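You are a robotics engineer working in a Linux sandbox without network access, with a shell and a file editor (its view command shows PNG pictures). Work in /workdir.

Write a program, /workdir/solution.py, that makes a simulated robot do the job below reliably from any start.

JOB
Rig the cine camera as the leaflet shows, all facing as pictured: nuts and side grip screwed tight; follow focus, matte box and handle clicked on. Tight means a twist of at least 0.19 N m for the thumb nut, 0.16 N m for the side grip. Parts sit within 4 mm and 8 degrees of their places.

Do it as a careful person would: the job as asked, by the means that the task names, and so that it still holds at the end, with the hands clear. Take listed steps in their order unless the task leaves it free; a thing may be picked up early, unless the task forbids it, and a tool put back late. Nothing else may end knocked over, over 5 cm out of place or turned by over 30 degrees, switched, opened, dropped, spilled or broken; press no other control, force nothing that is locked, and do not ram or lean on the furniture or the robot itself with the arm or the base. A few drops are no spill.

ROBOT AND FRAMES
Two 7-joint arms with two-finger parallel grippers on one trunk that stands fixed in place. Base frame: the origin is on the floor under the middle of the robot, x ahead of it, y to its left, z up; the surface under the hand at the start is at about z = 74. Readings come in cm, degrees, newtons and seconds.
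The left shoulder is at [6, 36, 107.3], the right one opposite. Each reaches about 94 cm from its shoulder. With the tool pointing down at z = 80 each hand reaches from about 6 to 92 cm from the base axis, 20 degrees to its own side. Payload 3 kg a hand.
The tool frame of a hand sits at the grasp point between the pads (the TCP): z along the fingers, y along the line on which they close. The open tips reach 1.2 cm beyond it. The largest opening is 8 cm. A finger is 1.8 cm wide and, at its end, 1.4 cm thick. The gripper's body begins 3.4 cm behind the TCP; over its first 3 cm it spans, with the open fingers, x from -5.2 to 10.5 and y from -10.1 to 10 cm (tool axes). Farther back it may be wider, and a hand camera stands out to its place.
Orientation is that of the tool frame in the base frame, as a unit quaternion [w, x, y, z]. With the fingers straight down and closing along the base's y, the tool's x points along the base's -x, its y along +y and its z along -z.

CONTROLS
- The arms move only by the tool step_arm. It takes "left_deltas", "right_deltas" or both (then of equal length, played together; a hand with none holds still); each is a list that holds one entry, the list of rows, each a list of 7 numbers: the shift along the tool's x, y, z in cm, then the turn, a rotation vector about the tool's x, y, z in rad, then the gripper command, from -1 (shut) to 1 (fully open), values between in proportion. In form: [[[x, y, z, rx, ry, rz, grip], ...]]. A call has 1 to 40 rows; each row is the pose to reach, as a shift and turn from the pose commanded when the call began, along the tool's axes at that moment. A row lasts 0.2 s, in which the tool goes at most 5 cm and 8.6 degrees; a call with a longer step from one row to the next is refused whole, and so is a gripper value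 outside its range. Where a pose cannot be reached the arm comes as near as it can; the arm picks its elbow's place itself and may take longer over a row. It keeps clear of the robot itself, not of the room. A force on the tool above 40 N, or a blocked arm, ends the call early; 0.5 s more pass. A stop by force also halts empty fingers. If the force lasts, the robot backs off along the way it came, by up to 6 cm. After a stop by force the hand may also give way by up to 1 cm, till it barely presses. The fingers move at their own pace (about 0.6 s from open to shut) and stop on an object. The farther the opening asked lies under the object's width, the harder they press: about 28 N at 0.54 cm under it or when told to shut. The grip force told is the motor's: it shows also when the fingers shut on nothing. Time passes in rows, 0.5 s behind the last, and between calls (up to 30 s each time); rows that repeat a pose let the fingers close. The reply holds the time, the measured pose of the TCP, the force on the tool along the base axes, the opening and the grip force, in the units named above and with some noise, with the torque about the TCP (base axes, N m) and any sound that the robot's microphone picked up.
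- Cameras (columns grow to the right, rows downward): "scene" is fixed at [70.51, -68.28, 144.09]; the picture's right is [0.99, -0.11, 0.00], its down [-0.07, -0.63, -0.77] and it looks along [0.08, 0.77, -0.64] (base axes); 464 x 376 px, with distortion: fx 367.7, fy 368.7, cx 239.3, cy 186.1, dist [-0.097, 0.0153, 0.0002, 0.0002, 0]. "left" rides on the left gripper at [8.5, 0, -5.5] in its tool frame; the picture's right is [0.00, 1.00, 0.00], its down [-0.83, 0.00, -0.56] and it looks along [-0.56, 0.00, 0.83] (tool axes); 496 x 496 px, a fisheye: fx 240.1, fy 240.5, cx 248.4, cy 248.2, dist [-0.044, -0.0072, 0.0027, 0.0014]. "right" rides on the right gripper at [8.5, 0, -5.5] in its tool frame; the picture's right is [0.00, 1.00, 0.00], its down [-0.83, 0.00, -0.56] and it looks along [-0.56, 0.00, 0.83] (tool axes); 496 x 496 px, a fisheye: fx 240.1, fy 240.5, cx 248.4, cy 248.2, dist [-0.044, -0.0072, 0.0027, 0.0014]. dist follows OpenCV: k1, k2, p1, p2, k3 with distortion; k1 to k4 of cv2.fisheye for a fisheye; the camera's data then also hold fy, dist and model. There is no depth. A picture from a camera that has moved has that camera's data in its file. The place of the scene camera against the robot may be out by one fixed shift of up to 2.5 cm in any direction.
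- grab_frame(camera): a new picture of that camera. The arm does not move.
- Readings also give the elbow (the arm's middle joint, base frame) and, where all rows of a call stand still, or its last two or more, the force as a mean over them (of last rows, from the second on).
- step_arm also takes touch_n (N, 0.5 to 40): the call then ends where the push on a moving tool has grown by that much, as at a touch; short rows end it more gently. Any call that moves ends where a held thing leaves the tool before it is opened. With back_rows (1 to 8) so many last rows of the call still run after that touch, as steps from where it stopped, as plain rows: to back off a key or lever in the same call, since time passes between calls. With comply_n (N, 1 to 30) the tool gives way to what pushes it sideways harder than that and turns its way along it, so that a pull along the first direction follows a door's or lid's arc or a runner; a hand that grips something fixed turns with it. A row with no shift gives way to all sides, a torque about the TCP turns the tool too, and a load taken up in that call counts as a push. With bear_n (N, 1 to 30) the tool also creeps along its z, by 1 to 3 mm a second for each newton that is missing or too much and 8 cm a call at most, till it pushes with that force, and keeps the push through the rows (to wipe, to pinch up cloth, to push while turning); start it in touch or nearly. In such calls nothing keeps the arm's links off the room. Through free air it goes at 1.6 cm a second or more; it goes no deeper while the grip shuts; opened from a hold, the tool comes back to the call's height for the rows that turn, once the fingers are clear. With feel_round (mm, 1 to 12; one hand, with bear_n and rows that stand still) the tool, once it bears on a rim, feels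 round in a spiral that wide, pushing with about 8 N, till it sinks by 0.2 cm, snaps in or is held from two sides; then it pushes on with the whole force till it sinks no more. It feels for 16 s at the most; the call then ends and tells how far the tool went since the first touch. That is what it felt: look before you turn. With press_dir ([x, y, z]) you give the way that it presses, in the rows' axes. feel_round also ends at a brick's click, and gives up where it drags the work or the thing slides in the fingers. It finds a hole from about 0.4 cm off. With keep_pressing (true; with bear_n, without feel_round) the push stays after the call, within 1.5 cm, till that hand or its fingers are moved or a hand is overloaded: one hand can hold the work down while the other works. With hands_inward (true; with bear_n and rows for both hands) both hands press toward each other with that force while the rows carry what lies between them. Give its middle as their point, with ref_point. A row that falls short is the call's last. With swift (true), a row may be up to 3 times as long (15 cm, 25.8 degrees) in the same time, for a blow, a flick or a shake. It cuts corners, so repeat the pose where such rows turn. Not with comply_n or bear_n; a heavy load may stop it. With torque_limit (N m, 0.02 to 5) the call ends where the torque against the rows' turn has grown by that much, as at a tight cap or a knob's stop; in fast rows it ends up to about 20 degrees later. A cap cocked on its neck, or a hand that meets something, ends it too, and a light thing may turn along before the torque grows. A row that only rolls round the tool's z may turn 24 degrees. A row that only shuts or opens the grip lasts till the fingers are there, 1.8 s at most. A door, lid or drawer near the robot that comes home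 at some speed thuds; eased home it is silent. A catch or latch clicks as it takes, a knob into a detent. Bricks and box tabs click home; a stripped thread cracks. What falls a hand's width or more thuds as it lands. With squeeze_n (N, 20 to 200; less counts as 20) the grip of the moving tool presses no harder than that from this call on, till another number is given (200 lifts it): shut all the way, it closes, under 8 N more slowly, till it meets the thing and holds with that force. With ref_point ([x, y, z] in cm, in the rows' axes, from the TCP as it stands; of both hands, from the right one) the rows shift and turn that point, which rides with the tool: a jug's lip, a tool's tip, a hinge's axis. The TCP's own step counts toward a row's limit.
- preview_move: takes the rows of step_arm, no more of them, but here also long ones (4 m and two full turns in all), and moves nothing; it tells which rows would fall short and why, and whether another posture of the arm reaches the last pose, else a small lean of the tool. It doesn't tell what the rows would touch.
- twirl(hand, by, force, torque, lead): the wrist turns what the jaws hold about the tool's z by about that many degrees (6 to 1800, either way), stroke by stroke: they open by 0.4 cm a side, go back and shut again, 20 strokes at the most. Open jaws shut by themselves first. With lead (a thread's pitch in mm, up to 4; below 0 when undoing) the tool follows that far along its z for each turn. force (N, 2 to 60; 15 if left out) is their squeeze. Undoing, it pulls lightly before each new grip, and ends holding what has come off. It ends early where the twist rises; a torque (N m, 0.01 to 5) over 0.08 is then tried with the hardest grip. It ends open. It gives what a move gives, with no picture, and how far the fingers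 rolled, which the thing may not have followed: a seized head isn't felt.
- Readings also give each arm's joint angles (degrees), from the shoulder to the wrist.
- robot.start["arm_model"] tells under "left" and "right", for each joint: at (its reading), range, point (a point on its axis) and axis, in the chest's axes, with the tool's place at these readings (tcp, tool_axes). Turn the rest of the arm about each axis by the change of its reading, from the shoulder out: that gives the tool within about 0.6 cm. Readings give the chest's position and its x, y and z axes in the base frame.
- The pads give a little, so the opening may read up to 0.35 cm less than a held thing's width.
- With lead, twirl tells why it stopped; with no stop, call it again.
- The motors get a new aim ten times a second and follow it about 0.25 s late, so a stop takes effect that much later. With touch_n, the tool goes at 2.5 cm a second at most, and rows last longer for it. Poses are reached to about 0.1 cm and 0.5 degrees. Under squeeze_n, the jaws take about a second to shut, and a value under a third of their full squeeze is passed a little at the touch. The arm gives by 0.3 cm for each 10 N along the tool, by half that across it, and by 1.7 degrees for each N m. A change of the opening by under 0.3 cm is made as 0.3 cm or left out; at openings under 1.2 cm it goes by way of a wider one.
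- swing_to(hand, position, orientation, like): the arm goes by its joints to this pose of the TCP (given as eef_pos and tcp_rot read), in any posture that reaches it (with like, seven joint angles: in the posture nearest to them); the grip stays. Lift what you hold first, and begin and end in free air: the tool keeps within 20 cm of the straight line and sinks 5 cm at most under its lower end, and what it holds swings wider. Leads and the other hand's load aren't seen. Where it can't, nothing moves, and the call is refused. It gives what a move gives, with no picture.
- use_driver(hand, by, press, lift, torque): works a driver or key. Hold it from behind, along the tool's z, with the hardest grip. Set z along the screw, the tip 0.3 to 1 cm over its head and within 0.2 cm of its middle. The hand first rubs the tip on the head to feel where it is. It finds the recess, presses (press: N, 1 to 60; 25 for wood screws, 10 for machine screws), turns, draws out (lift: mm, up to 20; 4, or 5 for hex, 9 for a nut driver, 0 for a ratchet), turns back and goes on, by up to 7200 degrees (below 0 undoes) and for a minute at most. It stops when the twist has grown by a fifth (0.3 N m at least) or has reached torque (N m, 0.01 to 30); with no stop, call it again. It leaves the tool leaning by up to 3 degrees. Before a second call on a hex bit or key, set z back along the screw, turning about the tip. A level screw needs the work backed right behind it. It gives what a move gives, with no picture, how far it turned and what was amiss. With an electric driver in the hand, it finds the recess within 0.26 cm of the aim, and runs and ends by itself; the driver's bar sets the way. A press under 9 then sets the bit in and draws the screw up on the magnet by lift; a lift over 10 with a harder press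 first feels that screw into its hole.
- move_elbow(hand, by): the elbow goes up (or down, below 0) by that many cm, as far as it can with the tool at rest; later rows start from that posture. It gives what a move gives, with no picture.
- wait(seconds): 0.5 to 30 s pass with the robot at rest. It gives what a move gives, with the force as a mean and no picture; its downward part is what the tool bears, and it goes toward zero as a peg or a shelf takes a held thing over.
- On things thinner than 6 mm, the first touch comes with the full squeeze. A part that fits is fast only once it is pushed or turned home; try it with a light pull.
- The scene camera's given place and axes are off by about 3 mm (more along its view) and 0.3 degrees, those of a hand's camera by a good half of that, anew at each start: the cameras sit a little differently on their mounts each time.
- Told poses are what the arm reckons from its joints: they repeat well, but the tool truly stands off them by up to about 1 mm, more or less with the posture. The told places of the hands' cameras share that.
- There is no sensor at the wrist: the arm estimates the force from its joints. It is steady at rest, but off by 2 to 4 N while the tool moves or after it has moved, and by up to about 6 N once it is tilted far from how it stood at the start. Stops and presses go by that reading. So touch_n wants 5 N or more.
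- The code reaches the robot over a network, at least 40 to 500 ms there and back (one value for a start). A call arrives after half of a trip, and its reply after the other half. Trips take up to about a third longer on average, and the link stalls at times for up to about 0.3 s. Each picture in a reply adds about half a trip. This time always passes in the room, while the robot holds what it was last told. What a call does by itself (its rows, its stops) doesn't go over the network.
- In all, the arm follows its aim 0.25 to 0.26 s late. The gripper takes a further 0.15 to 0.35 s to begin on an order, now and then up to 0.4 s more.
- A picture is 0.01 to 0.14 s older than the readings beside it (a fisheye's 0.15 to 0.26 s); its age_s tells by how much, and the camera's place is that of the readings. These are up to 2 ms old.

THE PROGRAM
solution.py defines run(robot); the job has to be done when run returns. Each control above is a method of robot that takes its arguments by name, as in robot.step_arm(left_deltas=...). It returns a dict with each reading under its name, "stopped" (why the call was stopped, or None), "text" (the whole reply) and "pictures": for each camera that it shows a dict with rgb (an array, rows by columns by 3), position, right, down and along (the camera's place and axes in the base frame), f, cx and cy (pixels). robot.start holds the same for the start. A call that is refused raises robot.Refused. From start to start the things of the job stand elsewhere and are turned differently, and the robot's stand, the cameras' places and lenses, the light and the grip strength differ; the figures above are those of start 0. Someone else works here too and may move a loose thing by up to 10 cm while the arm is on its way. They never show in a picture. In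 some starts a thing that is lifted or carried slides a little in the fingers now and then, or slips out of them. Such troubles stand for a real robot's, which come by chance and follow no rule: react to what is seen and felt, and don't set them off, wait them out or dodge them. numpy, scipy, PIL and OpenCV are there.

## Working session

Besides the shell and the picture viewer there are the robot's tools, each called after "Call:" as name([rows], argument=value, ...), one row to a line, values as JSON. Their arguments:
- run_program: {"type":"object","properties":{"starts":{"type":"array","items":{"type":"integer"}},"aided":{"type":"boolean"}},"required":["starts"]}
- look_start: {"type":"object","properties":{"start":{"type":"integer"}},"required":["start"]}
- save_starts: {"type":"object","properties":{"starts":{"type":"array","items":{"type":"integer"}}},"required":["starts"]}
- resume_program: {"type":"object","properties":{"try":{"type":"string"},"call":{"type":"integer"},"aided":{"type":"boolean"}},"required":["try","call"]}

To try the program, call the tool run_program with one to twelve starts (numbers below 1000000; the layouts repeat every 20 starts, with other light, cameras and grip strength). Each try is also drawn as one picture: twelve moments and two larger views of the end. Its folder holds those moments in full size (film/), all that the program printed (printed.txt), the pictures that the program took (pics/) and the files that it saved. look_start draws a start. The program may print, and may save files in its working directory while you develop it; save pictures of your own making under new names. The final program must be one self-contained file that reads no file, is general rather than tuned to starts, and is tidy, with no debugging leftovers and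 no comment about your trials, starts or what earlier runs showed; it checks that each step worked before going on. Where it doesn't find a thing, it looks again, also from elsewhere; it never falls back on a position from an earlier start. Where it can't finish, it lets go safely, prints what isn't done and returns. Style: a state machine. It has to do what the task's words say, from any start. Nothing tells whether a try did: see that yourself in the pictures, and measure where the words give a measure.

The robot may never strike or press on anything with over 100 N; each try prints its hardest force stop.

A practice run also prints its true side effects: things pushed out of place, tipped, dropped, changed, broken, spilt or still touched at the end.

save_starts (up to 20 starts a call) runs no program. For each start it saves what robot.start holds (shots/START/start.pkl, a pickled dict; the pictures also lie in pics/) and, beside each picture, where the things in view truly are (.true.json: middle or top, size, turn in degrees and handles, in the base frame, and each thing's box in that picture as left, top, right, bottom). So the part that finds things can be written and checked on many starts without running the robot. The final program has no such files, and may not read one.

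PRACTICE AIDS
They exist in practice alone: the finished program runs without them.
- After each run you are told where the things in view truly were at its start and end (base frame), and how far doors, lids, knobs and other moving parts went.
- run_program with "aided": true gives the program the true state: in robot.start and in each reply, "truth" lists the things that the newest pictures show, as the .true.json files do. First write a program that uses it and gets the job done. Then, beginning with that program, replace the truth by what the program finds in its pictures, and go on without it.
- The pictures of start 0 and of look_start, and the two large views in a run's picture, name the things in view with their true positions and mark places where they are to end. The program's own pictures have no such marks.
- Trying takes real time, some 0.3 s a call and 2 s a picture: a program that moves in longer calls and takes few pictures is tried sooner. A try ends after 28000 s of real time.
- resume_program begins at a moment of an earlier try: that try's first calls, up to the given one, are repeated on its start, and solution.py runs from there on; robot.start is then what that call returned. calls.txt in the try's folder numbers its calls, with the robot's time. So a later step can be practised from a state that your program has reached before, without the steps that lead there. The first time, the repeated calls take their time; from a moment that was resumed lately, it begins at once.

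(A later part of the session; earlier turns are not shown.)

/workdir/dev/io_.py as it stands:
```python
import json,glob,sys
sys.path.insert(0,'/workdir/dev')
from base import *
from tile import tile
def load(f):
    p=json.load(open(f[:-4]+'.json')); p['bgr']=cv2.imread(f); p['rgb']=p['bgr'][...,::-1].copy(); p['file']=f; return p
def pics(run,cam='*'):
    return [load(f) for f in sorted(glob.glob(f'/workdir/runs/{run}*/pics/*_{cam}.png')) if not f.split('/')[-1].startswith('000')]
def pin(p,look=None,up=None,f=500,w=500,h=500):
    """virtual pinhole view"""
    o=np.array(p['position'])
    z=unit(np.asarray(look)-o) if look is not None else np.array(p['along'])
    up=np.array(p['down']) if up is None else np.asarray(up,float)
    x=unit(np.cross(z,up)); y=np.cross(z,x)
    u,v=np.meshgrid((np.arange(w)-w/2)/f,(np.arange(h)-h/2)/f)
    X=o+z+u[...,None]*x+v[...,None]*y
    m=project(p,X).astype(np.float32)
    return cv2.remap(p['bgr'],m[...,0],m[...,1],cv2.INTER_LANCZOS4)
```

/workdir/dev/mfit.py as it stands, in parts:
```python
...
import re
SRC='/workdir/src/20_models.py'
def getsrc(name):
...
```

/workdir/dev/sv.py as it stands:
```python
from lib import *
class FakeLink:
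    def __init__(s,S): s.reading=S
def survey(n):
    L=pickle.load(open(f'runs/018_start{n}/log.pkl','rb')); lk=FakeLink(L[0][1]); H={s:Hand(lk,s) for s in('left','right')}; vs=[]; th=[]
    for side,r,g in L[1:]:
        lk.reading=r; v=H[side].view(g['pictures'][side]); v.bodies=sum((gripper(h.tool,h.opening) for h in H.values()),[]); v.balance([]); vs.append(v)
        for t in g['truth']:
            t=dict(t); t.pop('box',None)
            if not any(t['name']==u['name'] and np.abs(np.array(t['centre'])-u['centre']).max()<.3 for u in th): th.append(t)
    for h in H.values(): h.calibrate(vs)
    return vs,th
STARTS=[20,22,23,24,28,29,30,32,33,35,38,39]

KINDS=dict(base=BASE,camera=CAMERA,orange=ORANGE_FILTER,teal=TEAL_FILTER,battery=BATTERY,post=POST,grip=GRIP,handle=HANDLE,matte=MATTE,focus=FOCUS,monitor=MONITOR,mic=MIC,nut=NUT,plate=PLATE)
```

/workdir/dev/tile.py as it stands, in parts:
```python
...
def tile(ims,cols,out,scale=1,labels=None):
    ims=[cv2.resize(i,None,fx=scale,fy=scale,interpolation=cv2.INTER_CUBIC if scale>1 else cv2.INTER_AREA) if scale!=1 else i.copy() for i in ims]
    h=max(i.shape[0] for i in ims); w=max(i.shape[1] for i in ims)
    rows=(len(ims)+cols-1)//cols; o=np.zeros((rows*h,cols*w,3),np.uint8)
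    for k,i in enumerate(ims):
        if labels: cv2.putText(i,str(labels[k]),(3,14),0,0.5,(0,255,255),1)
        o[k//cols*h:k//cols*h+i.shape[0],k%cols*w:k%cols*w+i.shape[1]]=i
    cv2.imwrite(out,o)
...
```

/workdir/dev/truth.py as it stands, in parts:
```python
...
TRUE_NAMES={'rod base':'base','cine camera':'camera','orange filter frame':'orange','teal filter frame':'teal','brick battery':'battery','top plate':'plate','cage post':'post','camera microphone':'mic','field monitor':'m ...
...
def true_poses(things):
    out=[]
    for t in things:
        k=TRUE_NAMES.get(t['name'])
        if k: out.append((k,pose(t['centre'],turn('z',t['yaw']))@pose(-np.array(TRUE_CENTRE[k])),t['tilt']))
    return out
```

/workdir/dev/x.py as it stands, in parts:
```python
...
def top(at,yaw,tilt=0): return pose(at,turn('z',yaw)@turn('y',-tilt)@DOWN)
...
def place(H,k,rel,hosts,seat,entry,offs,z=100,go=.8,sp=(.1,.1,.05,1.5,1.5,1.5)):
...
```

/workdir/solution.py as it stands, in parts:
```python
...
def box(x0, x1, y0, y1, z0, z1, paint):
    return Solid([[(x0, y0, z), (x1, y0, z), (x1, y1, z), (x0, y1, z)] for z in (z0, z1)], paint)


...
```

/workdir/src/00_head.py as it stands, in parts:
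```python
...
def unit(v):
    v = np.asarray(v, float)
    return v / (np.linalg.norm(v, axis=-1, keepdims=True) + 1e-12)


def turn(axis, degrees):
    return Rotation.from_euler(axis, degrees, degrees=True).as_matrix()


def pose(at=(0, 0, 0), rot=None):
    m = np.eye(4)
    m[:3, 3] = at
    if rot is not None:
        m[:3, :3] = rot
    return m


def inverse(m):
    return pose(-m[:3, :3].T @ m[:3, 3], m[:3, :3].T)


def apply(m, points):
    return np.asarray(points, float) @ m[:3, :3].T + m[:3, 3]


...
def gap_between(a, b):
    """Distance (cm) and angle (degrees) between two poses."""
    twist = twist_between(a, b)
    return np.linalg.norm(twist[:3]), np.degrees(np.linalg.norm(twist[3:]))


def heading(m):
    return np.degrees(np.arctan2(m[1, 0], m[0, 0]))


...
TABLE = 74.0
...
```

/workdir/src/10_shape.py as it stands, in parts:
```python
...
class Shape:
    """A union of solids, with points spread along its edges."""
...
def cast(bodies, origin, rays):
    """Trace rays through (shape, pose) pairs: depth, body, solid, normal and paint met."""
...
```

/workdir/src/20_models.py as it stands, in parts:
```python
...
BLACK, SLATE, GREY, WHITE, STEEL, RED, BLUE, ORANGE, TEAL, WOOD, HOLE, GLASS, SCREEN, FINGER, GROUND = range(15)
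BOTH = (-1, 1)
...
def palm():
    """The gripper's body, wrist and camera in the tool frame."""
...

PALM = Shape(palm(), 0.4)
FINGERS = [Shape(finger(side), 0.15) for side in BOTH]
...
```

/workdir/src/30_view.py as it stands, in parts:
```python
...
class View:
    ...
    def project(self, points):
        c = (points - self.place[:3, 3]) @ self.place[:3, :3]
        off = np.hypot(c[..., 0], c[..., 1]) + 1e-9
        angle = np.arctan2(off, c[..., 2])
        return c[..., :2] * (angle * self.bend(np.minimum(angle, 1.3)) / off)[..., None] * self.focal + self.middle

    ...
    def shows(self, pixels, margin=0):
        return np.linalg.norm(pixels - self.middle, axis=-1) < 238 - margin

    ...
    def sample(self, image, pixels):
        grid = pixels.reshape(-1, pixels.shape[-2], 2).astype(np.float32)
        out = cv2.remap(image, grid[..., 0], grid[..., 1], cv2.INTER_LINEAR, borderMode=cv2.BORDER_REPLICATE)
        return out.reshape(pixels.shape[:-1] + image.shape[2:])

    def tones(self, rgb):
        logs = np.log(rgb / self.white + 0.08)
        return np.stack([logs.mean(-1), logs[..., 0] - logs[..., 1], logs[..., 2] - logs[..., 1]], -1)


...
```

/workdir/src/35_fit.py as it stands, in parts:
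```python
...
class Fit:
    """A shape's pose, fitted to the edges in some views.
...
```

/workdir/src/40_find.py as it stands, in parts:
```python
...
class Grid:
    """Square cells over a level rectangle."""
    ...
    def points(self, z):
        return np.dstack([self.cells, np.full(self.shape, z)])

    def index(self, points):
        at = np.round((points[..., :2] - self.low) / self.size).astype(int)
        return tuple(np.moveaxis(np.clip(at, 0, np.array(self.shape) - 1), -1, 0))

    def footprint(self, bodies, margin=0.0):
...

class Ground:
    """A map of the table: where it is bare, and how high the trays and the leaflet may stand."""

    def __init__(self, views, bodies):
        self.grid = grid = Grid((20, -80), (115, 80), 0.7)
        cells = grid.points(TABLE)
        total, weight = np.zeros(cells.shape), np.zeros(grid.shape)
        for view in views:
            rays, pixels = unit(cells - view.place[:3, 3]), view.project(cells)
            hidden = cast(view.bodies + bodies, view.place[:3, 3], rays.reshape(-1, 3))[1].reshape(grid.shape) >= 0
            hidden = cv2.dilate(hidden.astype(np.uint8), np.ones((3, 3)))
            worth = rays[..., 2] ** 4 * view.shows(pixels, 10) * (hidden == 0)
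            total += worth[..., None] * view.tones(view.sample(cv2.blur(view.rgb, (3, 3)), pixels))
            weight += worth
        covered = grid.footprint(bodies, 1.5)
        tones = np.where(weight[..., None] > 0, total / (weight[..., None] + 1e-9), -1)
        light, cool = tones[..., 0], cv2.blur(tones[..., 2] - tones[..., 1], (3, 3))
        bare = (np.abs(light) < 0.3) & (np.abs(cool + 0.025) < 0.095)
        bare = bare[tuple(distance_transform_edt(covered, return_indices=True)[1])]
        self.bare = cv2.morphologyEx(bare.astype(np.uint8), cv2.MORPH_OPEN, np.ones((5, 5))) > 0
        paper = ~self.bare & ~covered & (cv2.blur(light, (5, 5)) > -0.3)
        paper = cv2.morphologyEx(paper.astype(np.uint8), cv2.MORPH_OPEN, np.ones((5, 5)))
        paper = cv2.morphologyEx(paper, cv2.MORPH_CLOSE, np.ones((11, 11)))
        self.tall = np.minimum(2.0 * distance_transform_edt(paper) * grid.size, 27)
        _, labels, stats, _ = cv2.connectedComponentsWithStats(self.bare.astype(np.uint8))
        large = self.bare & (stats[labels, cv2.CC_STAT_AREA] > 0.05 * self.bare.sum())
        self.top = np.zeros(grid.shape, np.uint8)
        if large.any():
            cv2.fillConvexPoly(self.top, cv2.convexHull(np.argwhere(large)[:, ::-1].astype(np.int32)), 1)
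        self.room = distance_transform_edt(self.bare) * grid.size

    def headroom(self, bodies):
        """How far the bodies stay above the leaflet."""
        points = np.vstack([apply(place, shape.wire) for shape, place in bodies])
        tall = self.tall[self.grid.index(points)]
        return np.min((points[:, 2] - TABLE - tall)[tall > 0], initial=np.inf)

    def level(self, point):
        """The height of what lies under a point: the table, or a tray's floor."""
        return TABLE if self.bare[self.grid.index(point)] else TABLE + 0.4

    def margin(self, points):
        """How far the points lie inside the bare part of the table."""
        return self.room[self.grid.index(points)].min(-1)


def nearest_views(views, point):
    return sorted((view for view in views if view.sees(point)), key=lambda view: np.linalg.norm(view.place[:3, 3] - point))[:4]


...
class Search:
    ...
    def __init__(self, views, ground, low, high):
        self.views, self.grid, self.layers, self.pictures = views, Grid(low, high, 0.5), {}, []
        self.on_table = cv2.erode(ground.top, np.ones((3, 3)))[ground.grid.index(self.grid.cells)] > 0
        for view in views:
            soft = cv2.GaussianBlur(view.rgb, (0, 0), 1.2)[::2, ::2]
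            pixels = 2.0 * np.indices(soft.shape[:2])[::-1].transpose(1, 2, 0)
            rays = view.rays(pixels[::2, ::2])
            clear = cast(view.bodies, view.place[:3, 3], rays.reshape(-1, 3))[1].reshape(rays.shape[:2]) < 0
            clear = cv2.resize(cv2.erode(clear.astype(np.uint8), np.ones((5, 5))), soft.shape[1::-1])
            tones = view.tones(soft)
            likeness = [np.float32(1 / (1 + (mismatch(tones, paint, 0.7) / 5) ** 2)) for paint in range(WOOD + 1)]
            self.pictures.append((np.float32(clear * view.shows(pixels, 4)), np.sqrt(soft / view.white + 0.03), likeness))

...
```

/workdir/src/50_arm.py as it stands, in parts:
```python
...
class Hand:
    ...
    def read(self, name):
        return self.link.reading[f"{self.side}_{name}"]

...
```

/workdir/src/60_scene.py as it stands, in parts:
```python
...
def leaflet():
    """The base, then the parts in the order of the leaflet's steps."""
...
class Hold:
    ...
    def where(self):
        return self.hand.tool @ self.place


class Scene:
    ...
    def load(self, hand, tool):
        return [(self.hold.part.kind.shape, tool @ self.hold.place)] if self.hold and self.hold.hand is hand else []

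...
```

View /workdir/v/a.png

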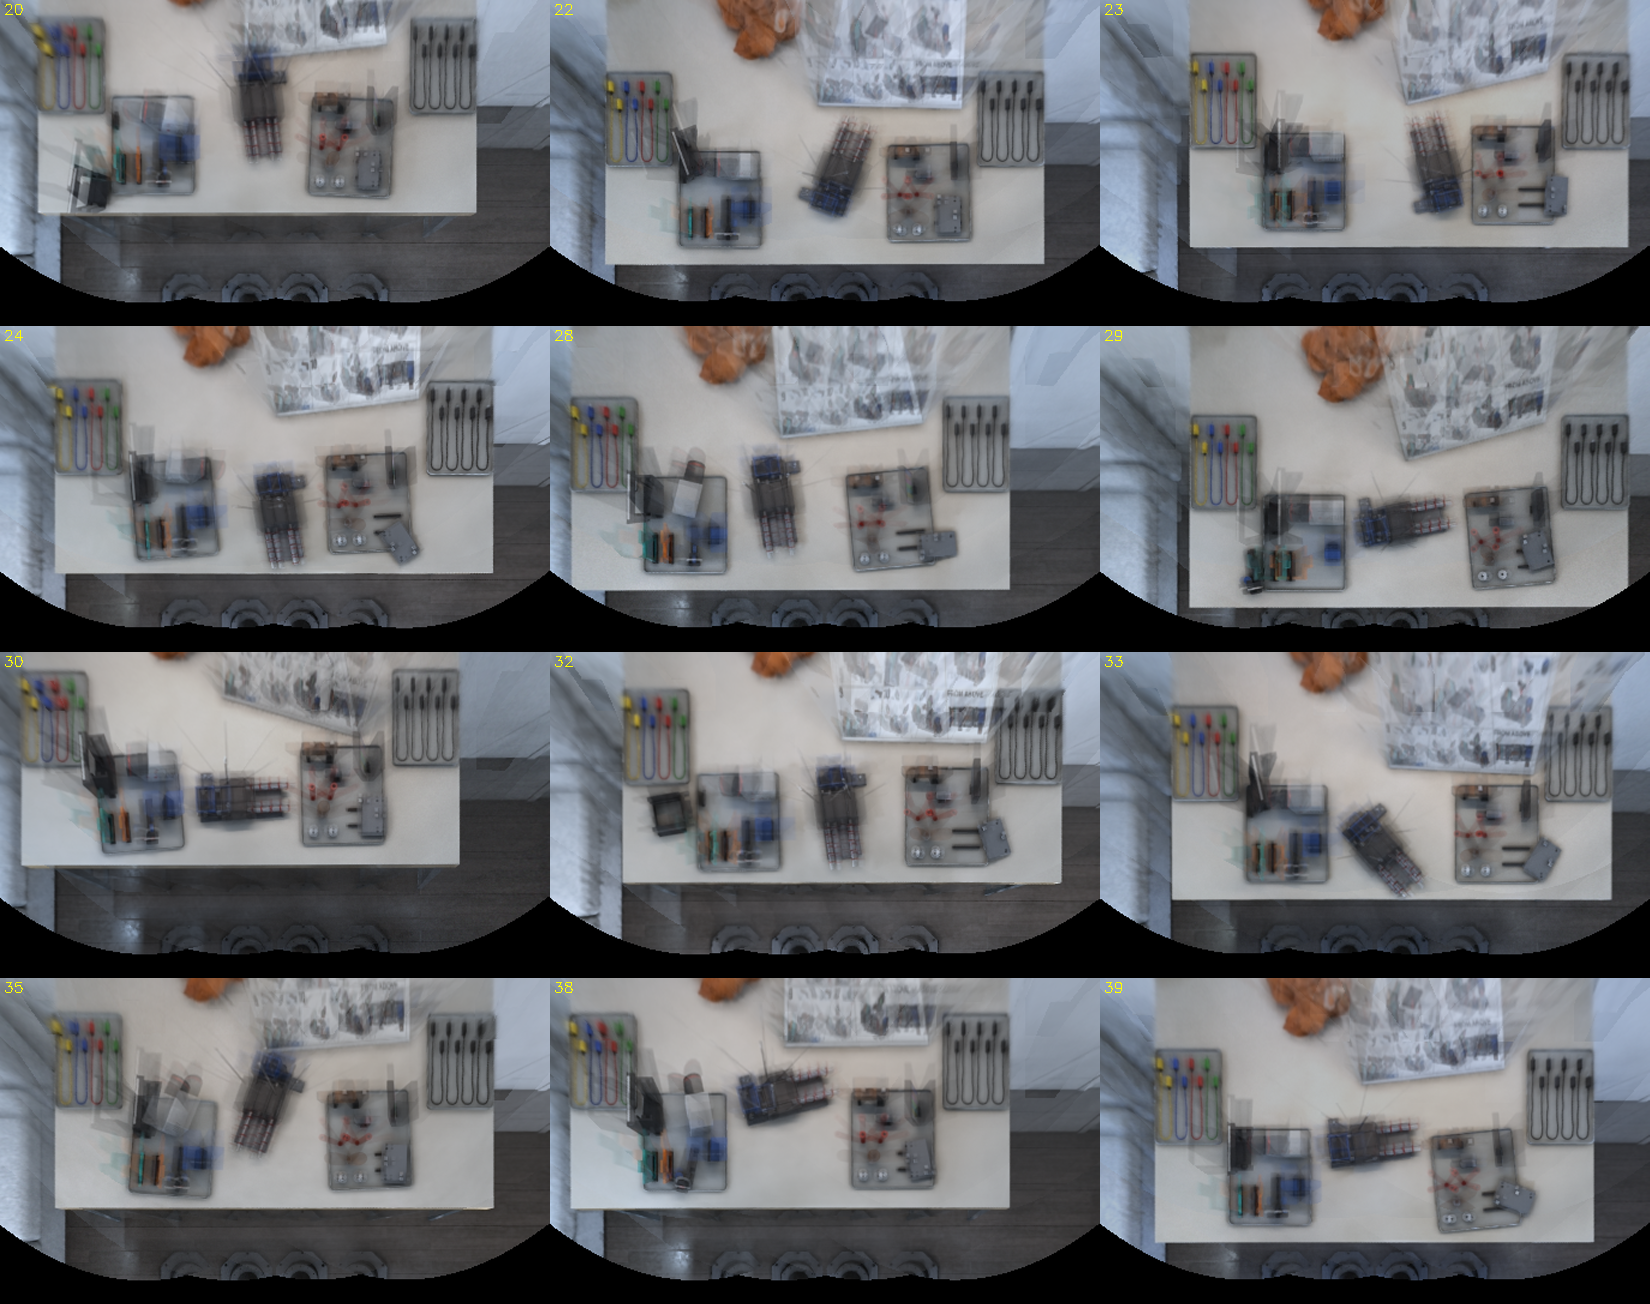

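```bash
cd /workdir; export OMP_NUM_THREADS=1 OPENBLAS_NUM_THREADS=1; cat > dev/g2.py <<'E'
from sv import *
for n in (20,24,30,33):
    vs,th=survey(n)
    for t in th:
        if t['name'] not in TRUE_NAMES: print(n,t['name'],t['centre'],t['size'],t['yaw'])
E
python3 dev/g2.py; ls runs/004*; ls runs/004*/pics | head -5; cat dev/views.py
```

```text
calls.txt
film
film.png
pics
printed.txt
solution.py
000_left.json
000_left.png
000_right.json
000_right.png
000_scene.json
from io_ import *
def best(P,c,n,maxang=38,maxd=30):
    out=[]
    for k,p in enumerate(P):
        v=np.asarray(c)-p['position']; d=np.linalg.norm(v); a=np.degrees(np.arccos(v@p['along']/d))
        if a<maxang and d<maxd: out.append((d*(1+(a/40)**2),k,v/d))
    out.sort(key=lambda t:t[0]); sel=[]
    for s,k,v in out:
        if all(v@w<np.cos(np.radians(22)) for _,w in sel): sel.append((k,v))
    return [k for k,_ in sel[:n]]
def vcam(p,c,span,w=450,h=None):
    h=h or w
    o=np.array(p['position']); z=unit(np.asarray(c)-o); up=np.array([0,0,1.]) if abs(z[2])<0.97 else np.array(p['down'])
    x=unit(np.cross(z,up)); y=np.cross(z,x); f=w*np.linalg.norm(np.asarray(c)-o)/span
    u,v=np.meshgrid((np.arange(w)-w/2)/f,(np.arange(h)-h/2)/f)
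    m=project(p,o+z+u[...,None]*x+v[...,None]*y).astype(np.float32)
    im=cv2.remap(p['bgr'],m[...,0],m[...,1],cv2.INTER_CUBIC)
    q=dict(position=o,right=x,down=y,along=z,f=f,fy=f,cx=w/2,cy=h/2,dist=[0]*5,model='radial')
    return im,q
def gam(im,g=0.65): return ((im/255.)**g*255).astype(np.uint8)
def sheet(P,c,span,out,n=6,w=450,cols=3,g=0.65,ks=None,**kw):
    ks=ks or best(P,c,n,**kw); tile([gam(vcam(P[k],c,span,w)[0],g) for k in ks],cols,out,labels=ks); return ks
def tri(P,c,span,ks,pts,org,yaw,w=450,cols=3,k0=0):
    Q=[vcam(P[k],c,span,w)[1] for k in ks]
    for name,obs in pts.items():
        A=np.zeros((3,3)); b=np.zeros(3); L=[]
        for u,v in obs:
            j=int(v//w)*cols+int(u//w)-k0; q=Q[j]; d=rays(q,(u%w,v%w)); M=np.eye(3)-np.outer(d,d); A+=M; b+=M@q['position']; L.append((M,q['position']))
        X=np.linalg.solve(A,b); e=max(np.linalg.norm(M@(X-o)) for M,o in L)
        print('%-14s'%name,np.round((X-org)@Rz(yaw),2),'e%.2f'%e)
```

```bash
cd /workdir; export OMP_NUM_THREADS=1 OPENBLAS_NUM_THREADS=1; cat > dev/g3.py <<'E'
from sv import *
ims=[]
for n,c,z in ((32,'post',75.0),(28,'post',75.0),(32,'battery',75.0),(29,'battery',75.0)):
    vs,th=survey(n); tr=true_poses(th); at=np.mean([T[:2,3] for k,T,_ in tr if k==c],0)+((0,-7) if c=='post' else (3,9))
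    bodies=[(KINDS[k].shape,T) for k,T,t in tr if t<5]
    grid=Grid(at-18,at+18,.05); cells=grid.points(z); total=np.zeros(cells.shape); weight=np.zeros(grid.shape)
    for view in vs:
        rays,pixels=unit(cells-view.place[:3,3]),view.project(cells)
        hidden=cast(view.bodies+bodies,view.place[:3,3],rays[::4,::4].reshape(-1,3))[1].reshape(rays[::4,::4].shape[:2])>=0
        hidden=cv2.resize(cv2.dilate(hidden.astype(np.uint8),np.ones((3,3))),grid.shape[::-1])
        w=rays[...,2]**8*view.shows(pixels,10)*((hidden==0)+1e-3)
        total+=w[...,None]*view.sample(view.rgb,pixels)/view.white; weight+=w
    im=((total/(weight[...,None]+1e-12))**.8*200).clip(0,255).astype(np.uint8)[::-1,::-1,::-1].copy(); ims.append(im); print(n,at)
tile(ims,2,'v/a.png',1)
E
python3 dev/g3.py
```

```text
32 [ 66.5 -36.5]
28 [ 57.45 -20.2 ]
32 [65.7 25.7]
29 [52.  21.2]
```

View /workdir/v/a.png

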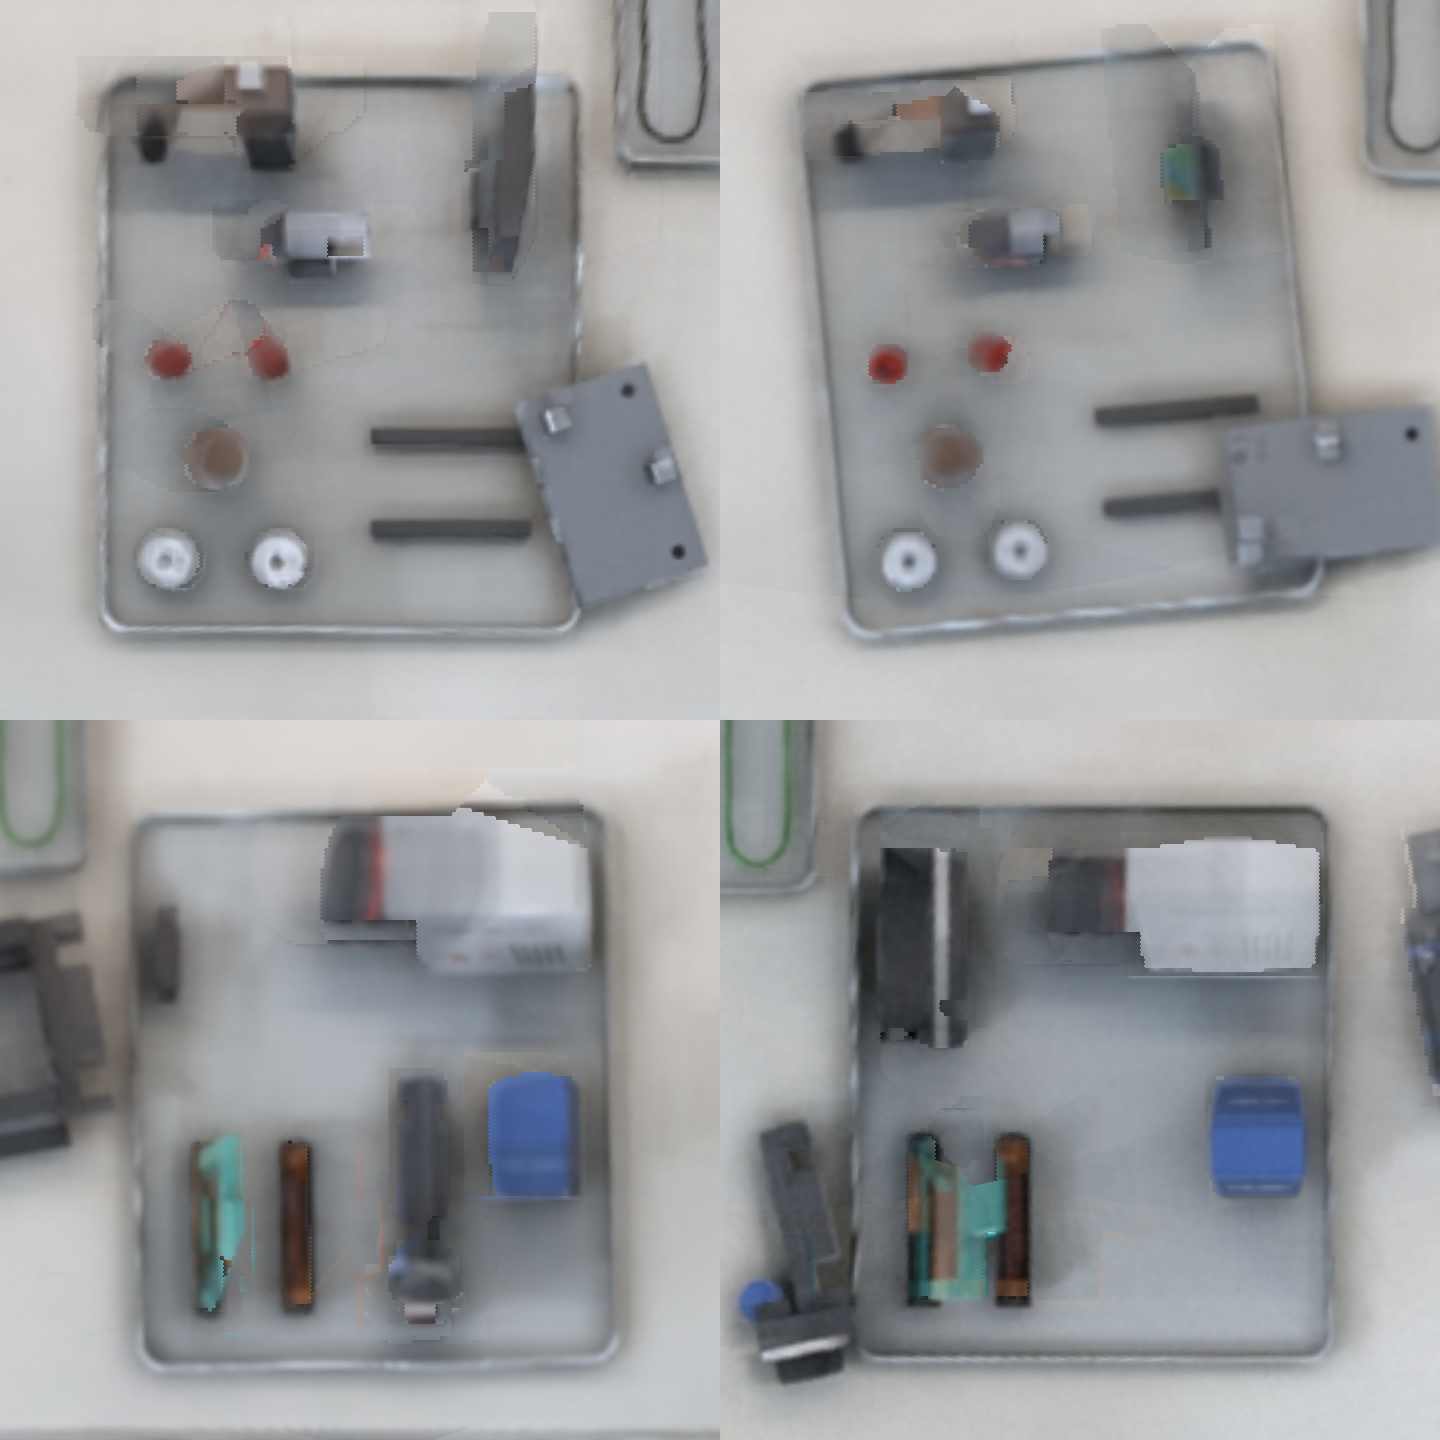

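```bash
cd /workdir; export OMP_NUM_THREADS=1 OPENBLAS_NUM_THREADS=1; python3 - <<'E'
import re
s=open('src/40_find.py').read()
a=s.index('class Ground:'); b=s.index('    def headroom')
new='''class Ground:
    """A map of the table: its two trays of parts, where it is bare, and how high the leaflet may stand."""

    def __init__(self, views, bodies):
        self.grid = grid = Grid((20, -80), (115, 80), 0.7)
        light, warm, rough = self.mosaic(views, bodies)
        self.trays = self.find_trays(views, bodies, rough)
        self.in_tray = grid.footprint([(TRAY_FLOOR, place) for _, place in self.trays])
        near_tray, covered = grid.footprint([(TRAY_FLOOR, place) for _, place in self.trays], 0.8), grid.footprint(bodies, 2.5)
        plain = (np.abs(light) < 0.35) & (np.abs(warm) < 0.15) & (rough < 0.02)
        plain = (plain | covered) & ~near_tray
        self.bare = largest(cv2.morphologyEx(plain.astype(np.uint8), cv2.MORPH_OPEN, disc(3)), 0.1)
        self.top = hull(self.bare | near_tray)
        paper = ~self.bare & ~near_tray & (cv2.blur(light, (7, 7)) > -0.25) & (warm < 0.1) & self.top
        paper = hull(largest(cv2.morphologyEx(paper.astype(np.uint8), cv2.MORPH_OPEN, disc(4)), 1))
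        self.bare &= ~paper
        self.tall = np.minimum(2.0 * distance_transform_edt(paper) * grid.size, 27)
        self.room = distance_transform_edt(self.bare) * grid.size
        self.dbg = light, warm, rough

    def mosaic(self, views, bodies):
        """Each cell's lightness, redness and roughness, over the views that show it."""
        cells = self.grid.points(TABLE + 0.4)
        total, weight = np.zeros(cells.shape), np.zeros(self.grid.shape)
        for view in views:
            rays, pixels = unit(cells - view.place[:3, 3]), view.project(cells)
            hidden = cast(view.bodies + bodies, view.place[:3, 3], rays.reshape(-1, 3))[1].reshape(self.grid.shape) >= 0
            worth = rays[..., 2] ** 4 * view.shows(pixels, 10) * (cv2.dilate(hidden.astype(np.uint8), disc(1)) == 0)
            maps = view.tones(cv2.GaussianBlur(view.rgb, (0, 0), 1.3))
            maps[..., 2] = cv2.blur(np.hypot(cv2.Sobel(maps[..., 0], -1, 0, 1), cv2.Sobel(maps[..., 0], -1, 1, 0)) / 8, (3, 3))
            total += worth[..., None] * view.sample(maps, pixels)
            weight += worth
        return np.moveaxis(np.where(weight[..., None] > 0, total / (weight[..., None] + 1e-9), (-1, 0, 0)), -1, 0)

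    def find_trays(self, views, bodies, rough):
        """The two trays, as rough lines of their outline with smooth ground on either side."""
        stencil = Grid((-21, -21), (21.1, 21.1), self.grid.size)
        lines = np.float32(np.minimum(rough, 0.05))
        yaws, votes, trays = np.arange(-90, 90, 2), [], []
        for yaw in yaws:
            off = np.abs((np.abs(stencil.cells @ turn("z", yaw)[:2, :2]) - TRAY_FLOOR.high[:2] + 0.2).max(-1))
            votes.append(cv2.filter2D(lines, -1, np.float32(np.exp(-(off / 0.6) ** 2) - 0.25 * np.exp(-(off / 2.0) ** 2))))
        votes = np.array(votes)
        for _ in range(2):
            k, i, j = np.unravel_index(votes.argmax(), votes.shape)
            guess = pose((*self.grid.cells[i, j], TABLE), turn("z", yaws[k]))
            votes[:, np.linalg.norm(self.grid.cells - guess[:2, 3], axis=-1) < 35] = 0
            fit = Fit(TRAY_RIM, guess, nearest_views(views, guess[:3, 3]) or views, np.array([0.3, 0.3, 0.01, 0.01, 0.01, 1]), bodies)
            trays.append((TRAY_RIM, fit.place))
        return trays

'''
s=s[:a]+'''def disc(radius):
    return cv2.getStructuringElement(cv2.MORPH_ELLIPSE, (2 * radius + 1,) * 2)


def largest(mask, share):
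    """The mask's patches that have at least that share of the largest one's area."""
    _, labels, stats, _ = cv2.connectedComponentsWithStats(mask)
    areas = stats[:, cv2.CC_STAT_AREA]
    return (mask > 0) & (areas[labels] >= share * areas[1:].max(initial=0))


def hull(mask):
    filled = np.zeros(mask.shape, np.uint8)
    if mask.any():
        cv2.fillConvexPoly(filled, cv2.convexHull(np.argwhere(mask)[:, ::-1].astype(np.int32)), 1)
    return filled > 0


'''+new+s[b:]
s=s.replace("return TABLE if self.bare[self.grid.index(point)] else TABLE + 0.4","return TABLE + 0.4 * self.in_tray[self.grid.index(point)]")
s=s.replace("cv2.erode(ground.top, np.ones((3, 3)))","cv2.erode(ground.top.astype(np.uint8), disc(1))")
open('src/40_find.py','w').write(s)
s=open('src/20_models.py').read()
s=s.replace('''PALM = Shape(palm(), 0.4)''','''TRAY_FLOOR = Shape([box(-14.0, 14.0, -12.0, 12.0, 0, 0.4, GREY)], 2.0)
TRAY_RIM = Shape([solid for s in BOTH for solid in (box(s * 13.65, s * 14.0, -12.0, 12.0, 0, 1.1, STEEL),
                                                    box(-13.65, 13.65, s * 11.65, s * 12.0, 0, 1.1, STEEL))], 0.4)
PALM = Shape(palm(), 0.4)''')
open('src/20_models.py','w').write(s)
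E
cat > dev/g4.py <<'E'
from sv import *
ims=[];rs=[]
for n in [int(a) for a in sys.argv[1:]] or STARTS:
    vs,th=survey(n); pl,_=pickle.load(open(f'dev/stock{n}.pkl','rb')); B=[(p.kind.shape,T) for p,T in zip(leaflet(),pl)]
    t0=time.time(); g=Ground(vs,B); g0=Ground(vs,[]); print(n,'%.1f'%(time.time()-t0),[(np.round(T[:2,3],2).tolist(),round(heading(T),1),np.round(gap_between(T,U),2).tolist()) for (_,T),(_,U) in zip(g.trays,g0.trays)],[np.round(apply(inverse(T),pl[10][:3,3]),2).tolist() for _,T in g.trays if T[1,3]<pl[0][1,3]])
    im=np.zeros(g.bare.shape+(3,),np.uint8); im[g.top]=60; im[g.bare]=200; im[g.in_tray]=(0,120,0); im[...,2]=np.where(g.tall>0,100+g.tall*5,im[...,2])
    im[g.grid.footprint(B)]=(255,120,0); im[g0.top^g.top]=(0,255,255); r=cv2.cvtColor((g.dbg[2]*4000).clip(0,255).astype(np.uint8),cv2.COLOR_GRAY2BGR); ims+=[im[::-1,::-1],r[::-1,::-1]]
tile(ims,4,'v/a.png',1.7)
E
python3 dev/g4.py
```

```text
20 1.3 [([72.34, 35.4], np.float64(0.5), [81.76, 0.34]), ([66.85, -46.17], np.float64(0.1), [81.74, 0.29])] [[-5.01, 33.02, 0.43]]
22 1.1 [([58.73, -30.25], np.float64(1.1), [22.22, 0.11]), ([56.79, 30.37], np.float64(0.0), [21.78, 0.95])] [[-10.45, 8.43, 0.31]]
23 1.1 [([61.83, 20.65], np.float64(0.4), [81.95, 0.22]), ([56.79, -61.09], np.float64(0.2), [103.47, 0.03])] [[-3.28, 29.35, 0.35]]
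24 1.1 [([56.74, -51.0], np.float64(0.1), [0.05, 0.1]), ([56.8, 52.46], np.float64(0.0), [0.04, 0.1])] [[-3.91, 26.3, 0.33]]
28 1.3 [([58.64, -19.33], np.float64(5.4), [59.9, 5.46]), ([56.86, 40.53], np.float64(-0.0), [83.08, 0.04])] [[-10.55, 8.71, 0.3]]
29 1.2 [([51.74, 20.65], np.float64(-0.0), [25.04, 0.08]), ([53.11, -39.33], np.float64(4.8), [0.03, 0.03])] [[-10.39, 2.91, 0.3]]
30 1.1 [([72.88, -19.77], np.float64(1.4), [80.96, 2.03]), ([66.62, 62.2], np.float64(0.5), [104.55, 0.8])] [[-10.49, 8.68, 0.4]]
32 1.1 [([65.3, 25.15], np.float64(1.0), [105.52, 1.63]), ([56.0, -79.96], np.float64(-0.7), [45.67, 0.39])] [[-0.22, 47.37, 0.42]]
33 1.1 [([56.7, 46.92], np.float64(0.1), [126.92, 0.91]), ([54.46, -79.98], np.float64(-0.8), [126.91, 0.92])] [[-3.7, 47.36, 0.31]]
35 1.3 [([67.37, -27.72], np.float64(2.2), [24.15, 1.54]), ([61.84, 51.36], np.float64(0.2), [1.11, 0.16])] [[-10.43, 3.14, 0.3]]
38 1.1 [([67.43, -19.9], np.float64(0.3), [23.12, 0.14]), ([56.44, -65.15], np.float64(-0.2), [126.51, 0.29])] [[-10.1, 3.18, 0.34], [0.73, 48.38, 0.35]]
39 1.1 [([52.14, -52.33], np.float64(0.7), [0.1, 0.74]), ([56.93, 30.39], np.float64(0.3), [21.9, 0.42])] [[-6.64, 24.93, 0.34]]
```

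View /workdir/v/a.png

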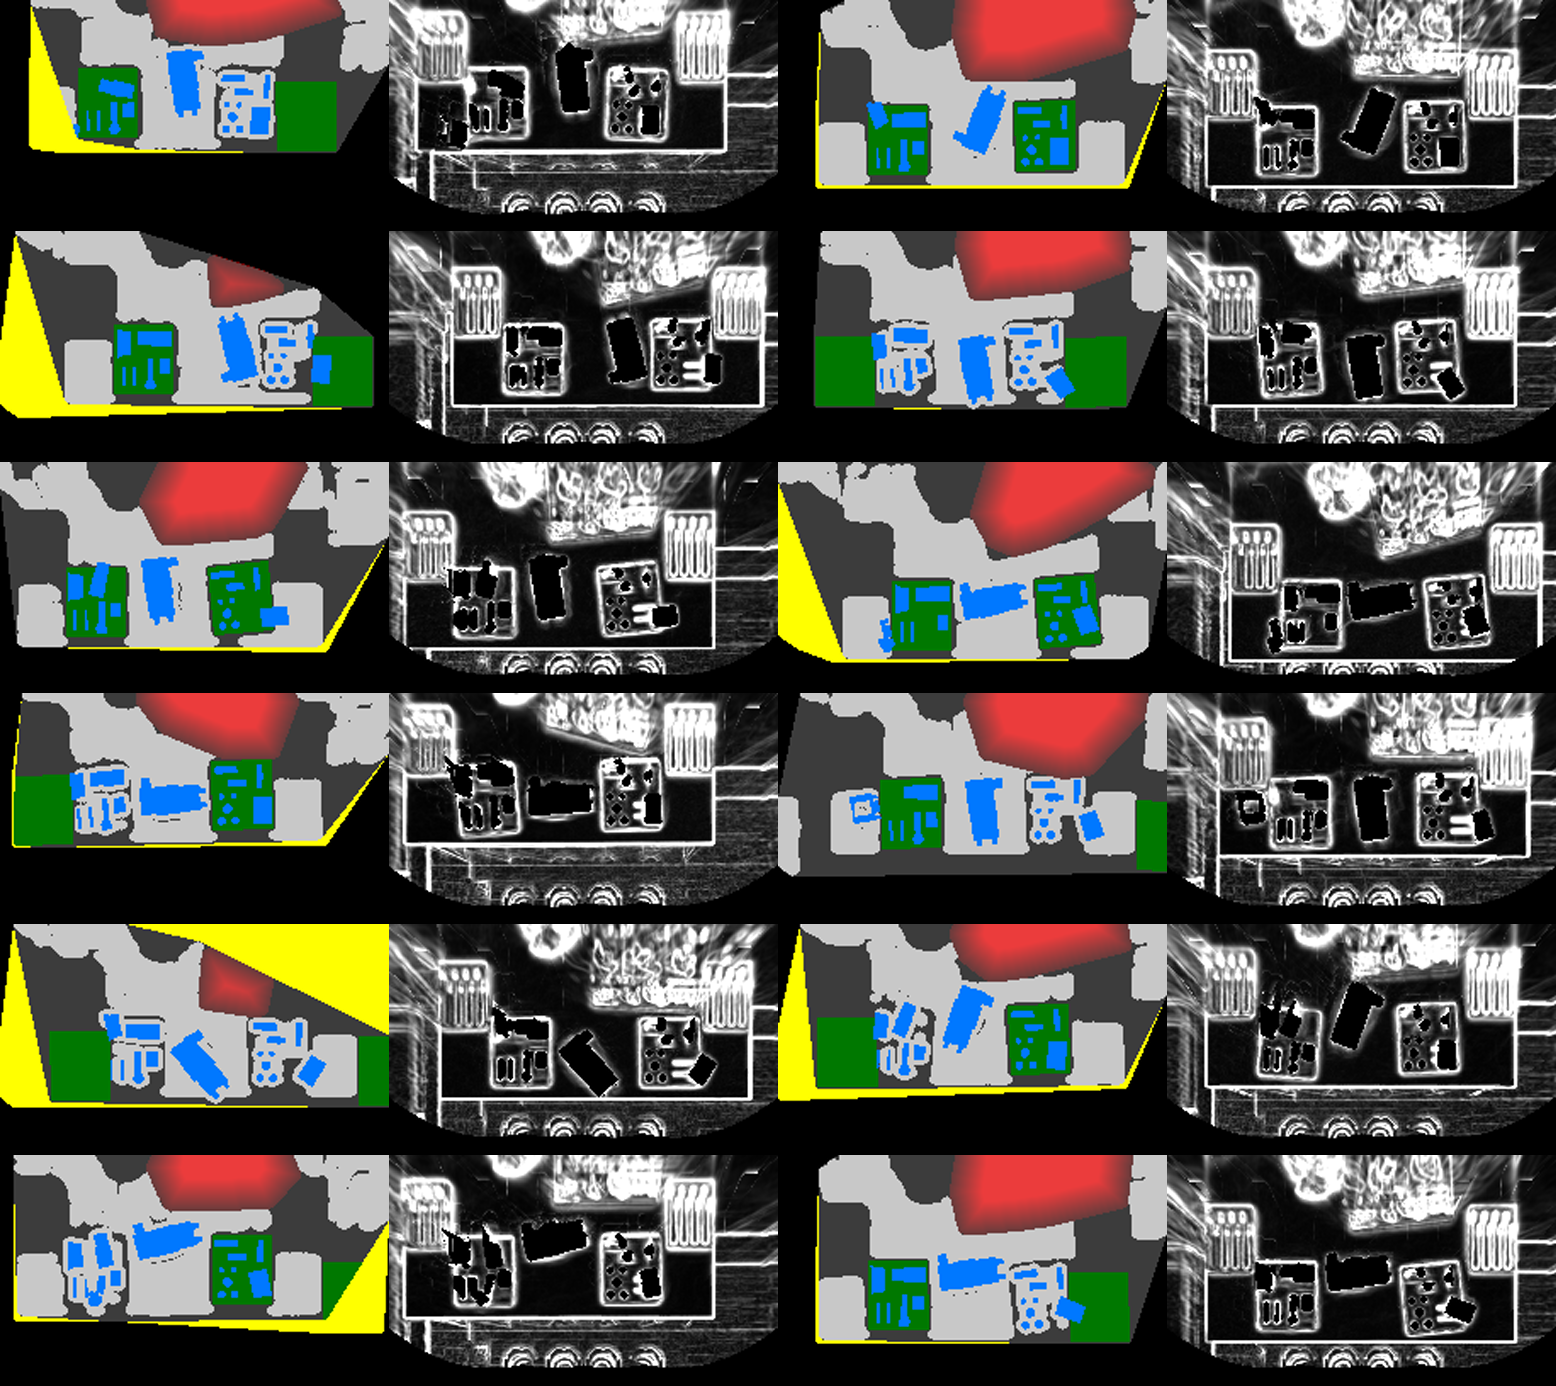

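```bash
cd /workdir; export OMP_NUM_THREADS=1 OPENBLAS_NUM_THREADS=1; python3 - <<'E'
s=open('src/40_find.py').read()
a=s.index('class Ground:'); b=s.index('    def headroom')
new='''class Ground:
    """A map of the table: its two trays of parts, where it is bare, and how high the leaflet may stand."""

    def __init__(self, views, bodies):
        self.grid = grid = Grid((20, -80), (115, 80), 0.7)
        light, red, blue, rough = self.mosaic(views, bodies)
        covered = grid.footprint(bodies, 2.5)
        self.rims = [(TRAY_RIM, place) for place in self.find_trays(views, bodies, rough, covered | (np.abs(light + 0.35) < 0.22))]
        floors = [(TRAY_FLOOR, place) for _, place in self.rims]
        self.in_tray, near_tray = grid.footprint(floors), grid.footprint(floors, 0.8)
        plain = (np.abs(light) < 0.35) & (np.abs(red) < 0.15) & (np.abs(blue) < 0.15) & (rough < 0.02)
        self.bare = largest(opened((plain | covered) & ~near_tray, 3), 0.1)
        paper = (cv2.blur(rough, (5, 5)) > 0.015) & (cv2.blur(light, (7, 7)) > -0.25) & (red < 0.1)
        paper = hull(largest(opened(paper & ~self.bare & ~near_tray, 4), 1))
        self.top = hull(self.bare | near_tray)
        self.tall = np.minimum(2.0 * distance_transform_edt(paper) * grid.size, 27)
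        self.room = distance_transform_edt(self.bare & ~paper) * grid.size
        self.dbg = light, red, rough

    def mosaic(self, views, bodies):
        """Each cell's tones and roughness, over the views that show it."""
        cells = self.grid.points(TABLE + 0.4)
        total, weight = np.zeros(self.grid.shape + (4,)), np.zeros(self.grid.shape + (1,))
        for view in views:
            rays, pixels = unit(cells - view.place[:3, 3]), view.project(cells)
            hidden = cast(view.bodies + bodies, view.place[:3, 3], rays.reshape(-1, 3))[1].reshape(self.grid.shape) >= 0
            worth = rays[..., 2] ** 4 * view.shows(pixels, 10) * (cv2.dilate(hidden.astype(np.uint8), disc(1)) == 0)
            tones = view.tones(cv2.GaussianBlur(view.rgb, (0, 0), 1.3))
            rough = cv2.blur(np.hypot(*np.gradient(tones[..., 0])), (3, 3))
            total += worth[..., None] * view.sample(np.dstack([tones, rough]), pixels)
            weight += worth[..., None]
        return np.moveaxis(np.where(weight > 0, total / (weight + 1e-9), (-1, 0, 0, 0)), -1, 0)

    def find_trays(self, views, bodies, rough, grey):
        """The places of the two trays: a rough line round a grey floor."""
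        stencil = Grid((-21, -21), (21.1, 21.1), self.grid.size)
        yaws, votes = np.arange(-90, 90, 2), []
        for yaw in yaws:
            out = (np.abs(stencil.cells @ turn("z", yaw)[:2, :2]) - TRAY_FLOOR.high[:2] + 0.2).max(-1)
            line = cv2.filter2D(np.minimum(rough, 0.05), -1, np.exp(-(out / 0.6) ** 2) - 0.25 * np.exp(-(out / 2.0) ** 2))
            votes.append(line * cv2.filter2D(1.0 * grey, -1, (out < 0) / (out < 0).sum(), borderType=cv2.BORDER_CONSTANT) ** 2)
        votes = np.array(votes)
        for _ in range(2):
            k, i, j = np.unravel_index(votes.argmax(), votes.shape)
            guess = pose((*self.grid.cells[i, j], TABLE), turn("z", yaws[k]))
            votes[:, np.linalg.norm(self.grid.cells - guess[:2, 3], axis=-1) < 35] = 0
            yield Fit(TRAY_RIM, guess, views, np.array([0.3, 0.3, 0.01, 0.01, 0.01, 1]), bodies).place

'''
s=s[:a]+new+s[b:]
s=s.replace('''def largest(mask, share):''','''def opened(mask, radius):
    return cv2.morphologyEx(mask.astype(np.uint8), cv2.MORPH_OPEN, disc(radius))


def largest(mask, share):''')
open('src/40_find.py','w').write(s)
E
sed -i 's/g\.trays/g.rims/g; s/g0\.trays/g0.rims/; s/im\[g.bare\]=200/im[g.room>0]=200/' dev/g4.py; python3 dev/g4.py
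```

```text
20 1.7 [([71.82, -22.27], np.float64(-2.5), [0.13, 0.76]), ([72.35, 35.43], np.float64(0.5), [34.03, 0.49])] [[-10.44, 8.66, 0.43]]
22 1.7 [([58.73, -30.25], np.float64(1.0), [0.0, 0.0]), ([56.79, 30.39], np.float64(0.3), [37.08, 1.39])] [[-10.45, 8.42, 0.31]]
23 1.8 [([62.04, 20.61], np.float64(0.1), [33.87, 2.08]), ([63.95, -40.29], np.float64(-0.3), [0.01, 0.01])] [[-10.58, 8.47, 0.34]]
24 1.8 [([63.43, -27.08], np.float64(3.0), [0.0, 0.03]), ([61.6, 29.26], np.float64(5.1), [34.11, 2.87])] [[-10.5, 2.94, 0.32]]
28 1.7 [([56.87, 40.53], np.float64(-0.0), [59.84, 5.54]), ([58.6, -19.29], np.float64(5.6), [88.35, 6.84])] [[-10.49, 8.69, 0.3]]
29 1.7 [([51.74, 20.63], np.float64(-0.0), [59.97, 4.85]), ([53.08, -39.32], np.float64(4.8), [88.2, 4.74])] [[-10.36, 2.9, 0.3]]
30 1.7 [([72.86, -19.73], np.float64(1.4), [0.5, 0.5]), ([70.8, 39.32], np.float64(5.1), [36.47, 9.78])] [[-10.47, 8.64, 0.41]]
32 1.8 [([66.85, -35.52], np.float64(-0.0), [0.03, 0.05]), ([65.33, 24.93], np.float64(1.2), [34.79, 3.29])] [[-10.51, 2.92, 0.42]]
33 1.7 [([61.91, 25.49], np.float64(0.1), [85.13, 0.56]), ([61.56, -35.53], np.float64(0.0), [90.76, 6.54])] [[-10.16, 2.95, 0.32]]
35 1.9 [([67.36, -27.55], np.float64(1.9), [0.18, 0.36]), ([65.64, 29.61], np.float64(-4.4), [37.86, 85.81])] [[-10.44, 2.91, 0.3]]
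38 1.8 [([67.5, -19.57], np.float64(0.4), [0.14, 0.16]), ([66.9, 40.63], np.float64(0.2), [35.5, 9.79])] [[-10.17, 2.87, 0.35]]
39 1.8 [([56.91, 30.41], np.float64(0.2), [59.73, 5.56]), ([55.92, -29.32], np.float64(5.8), [88.85, 5.88])] [[-10.47, 2.92, 0.33]]
```

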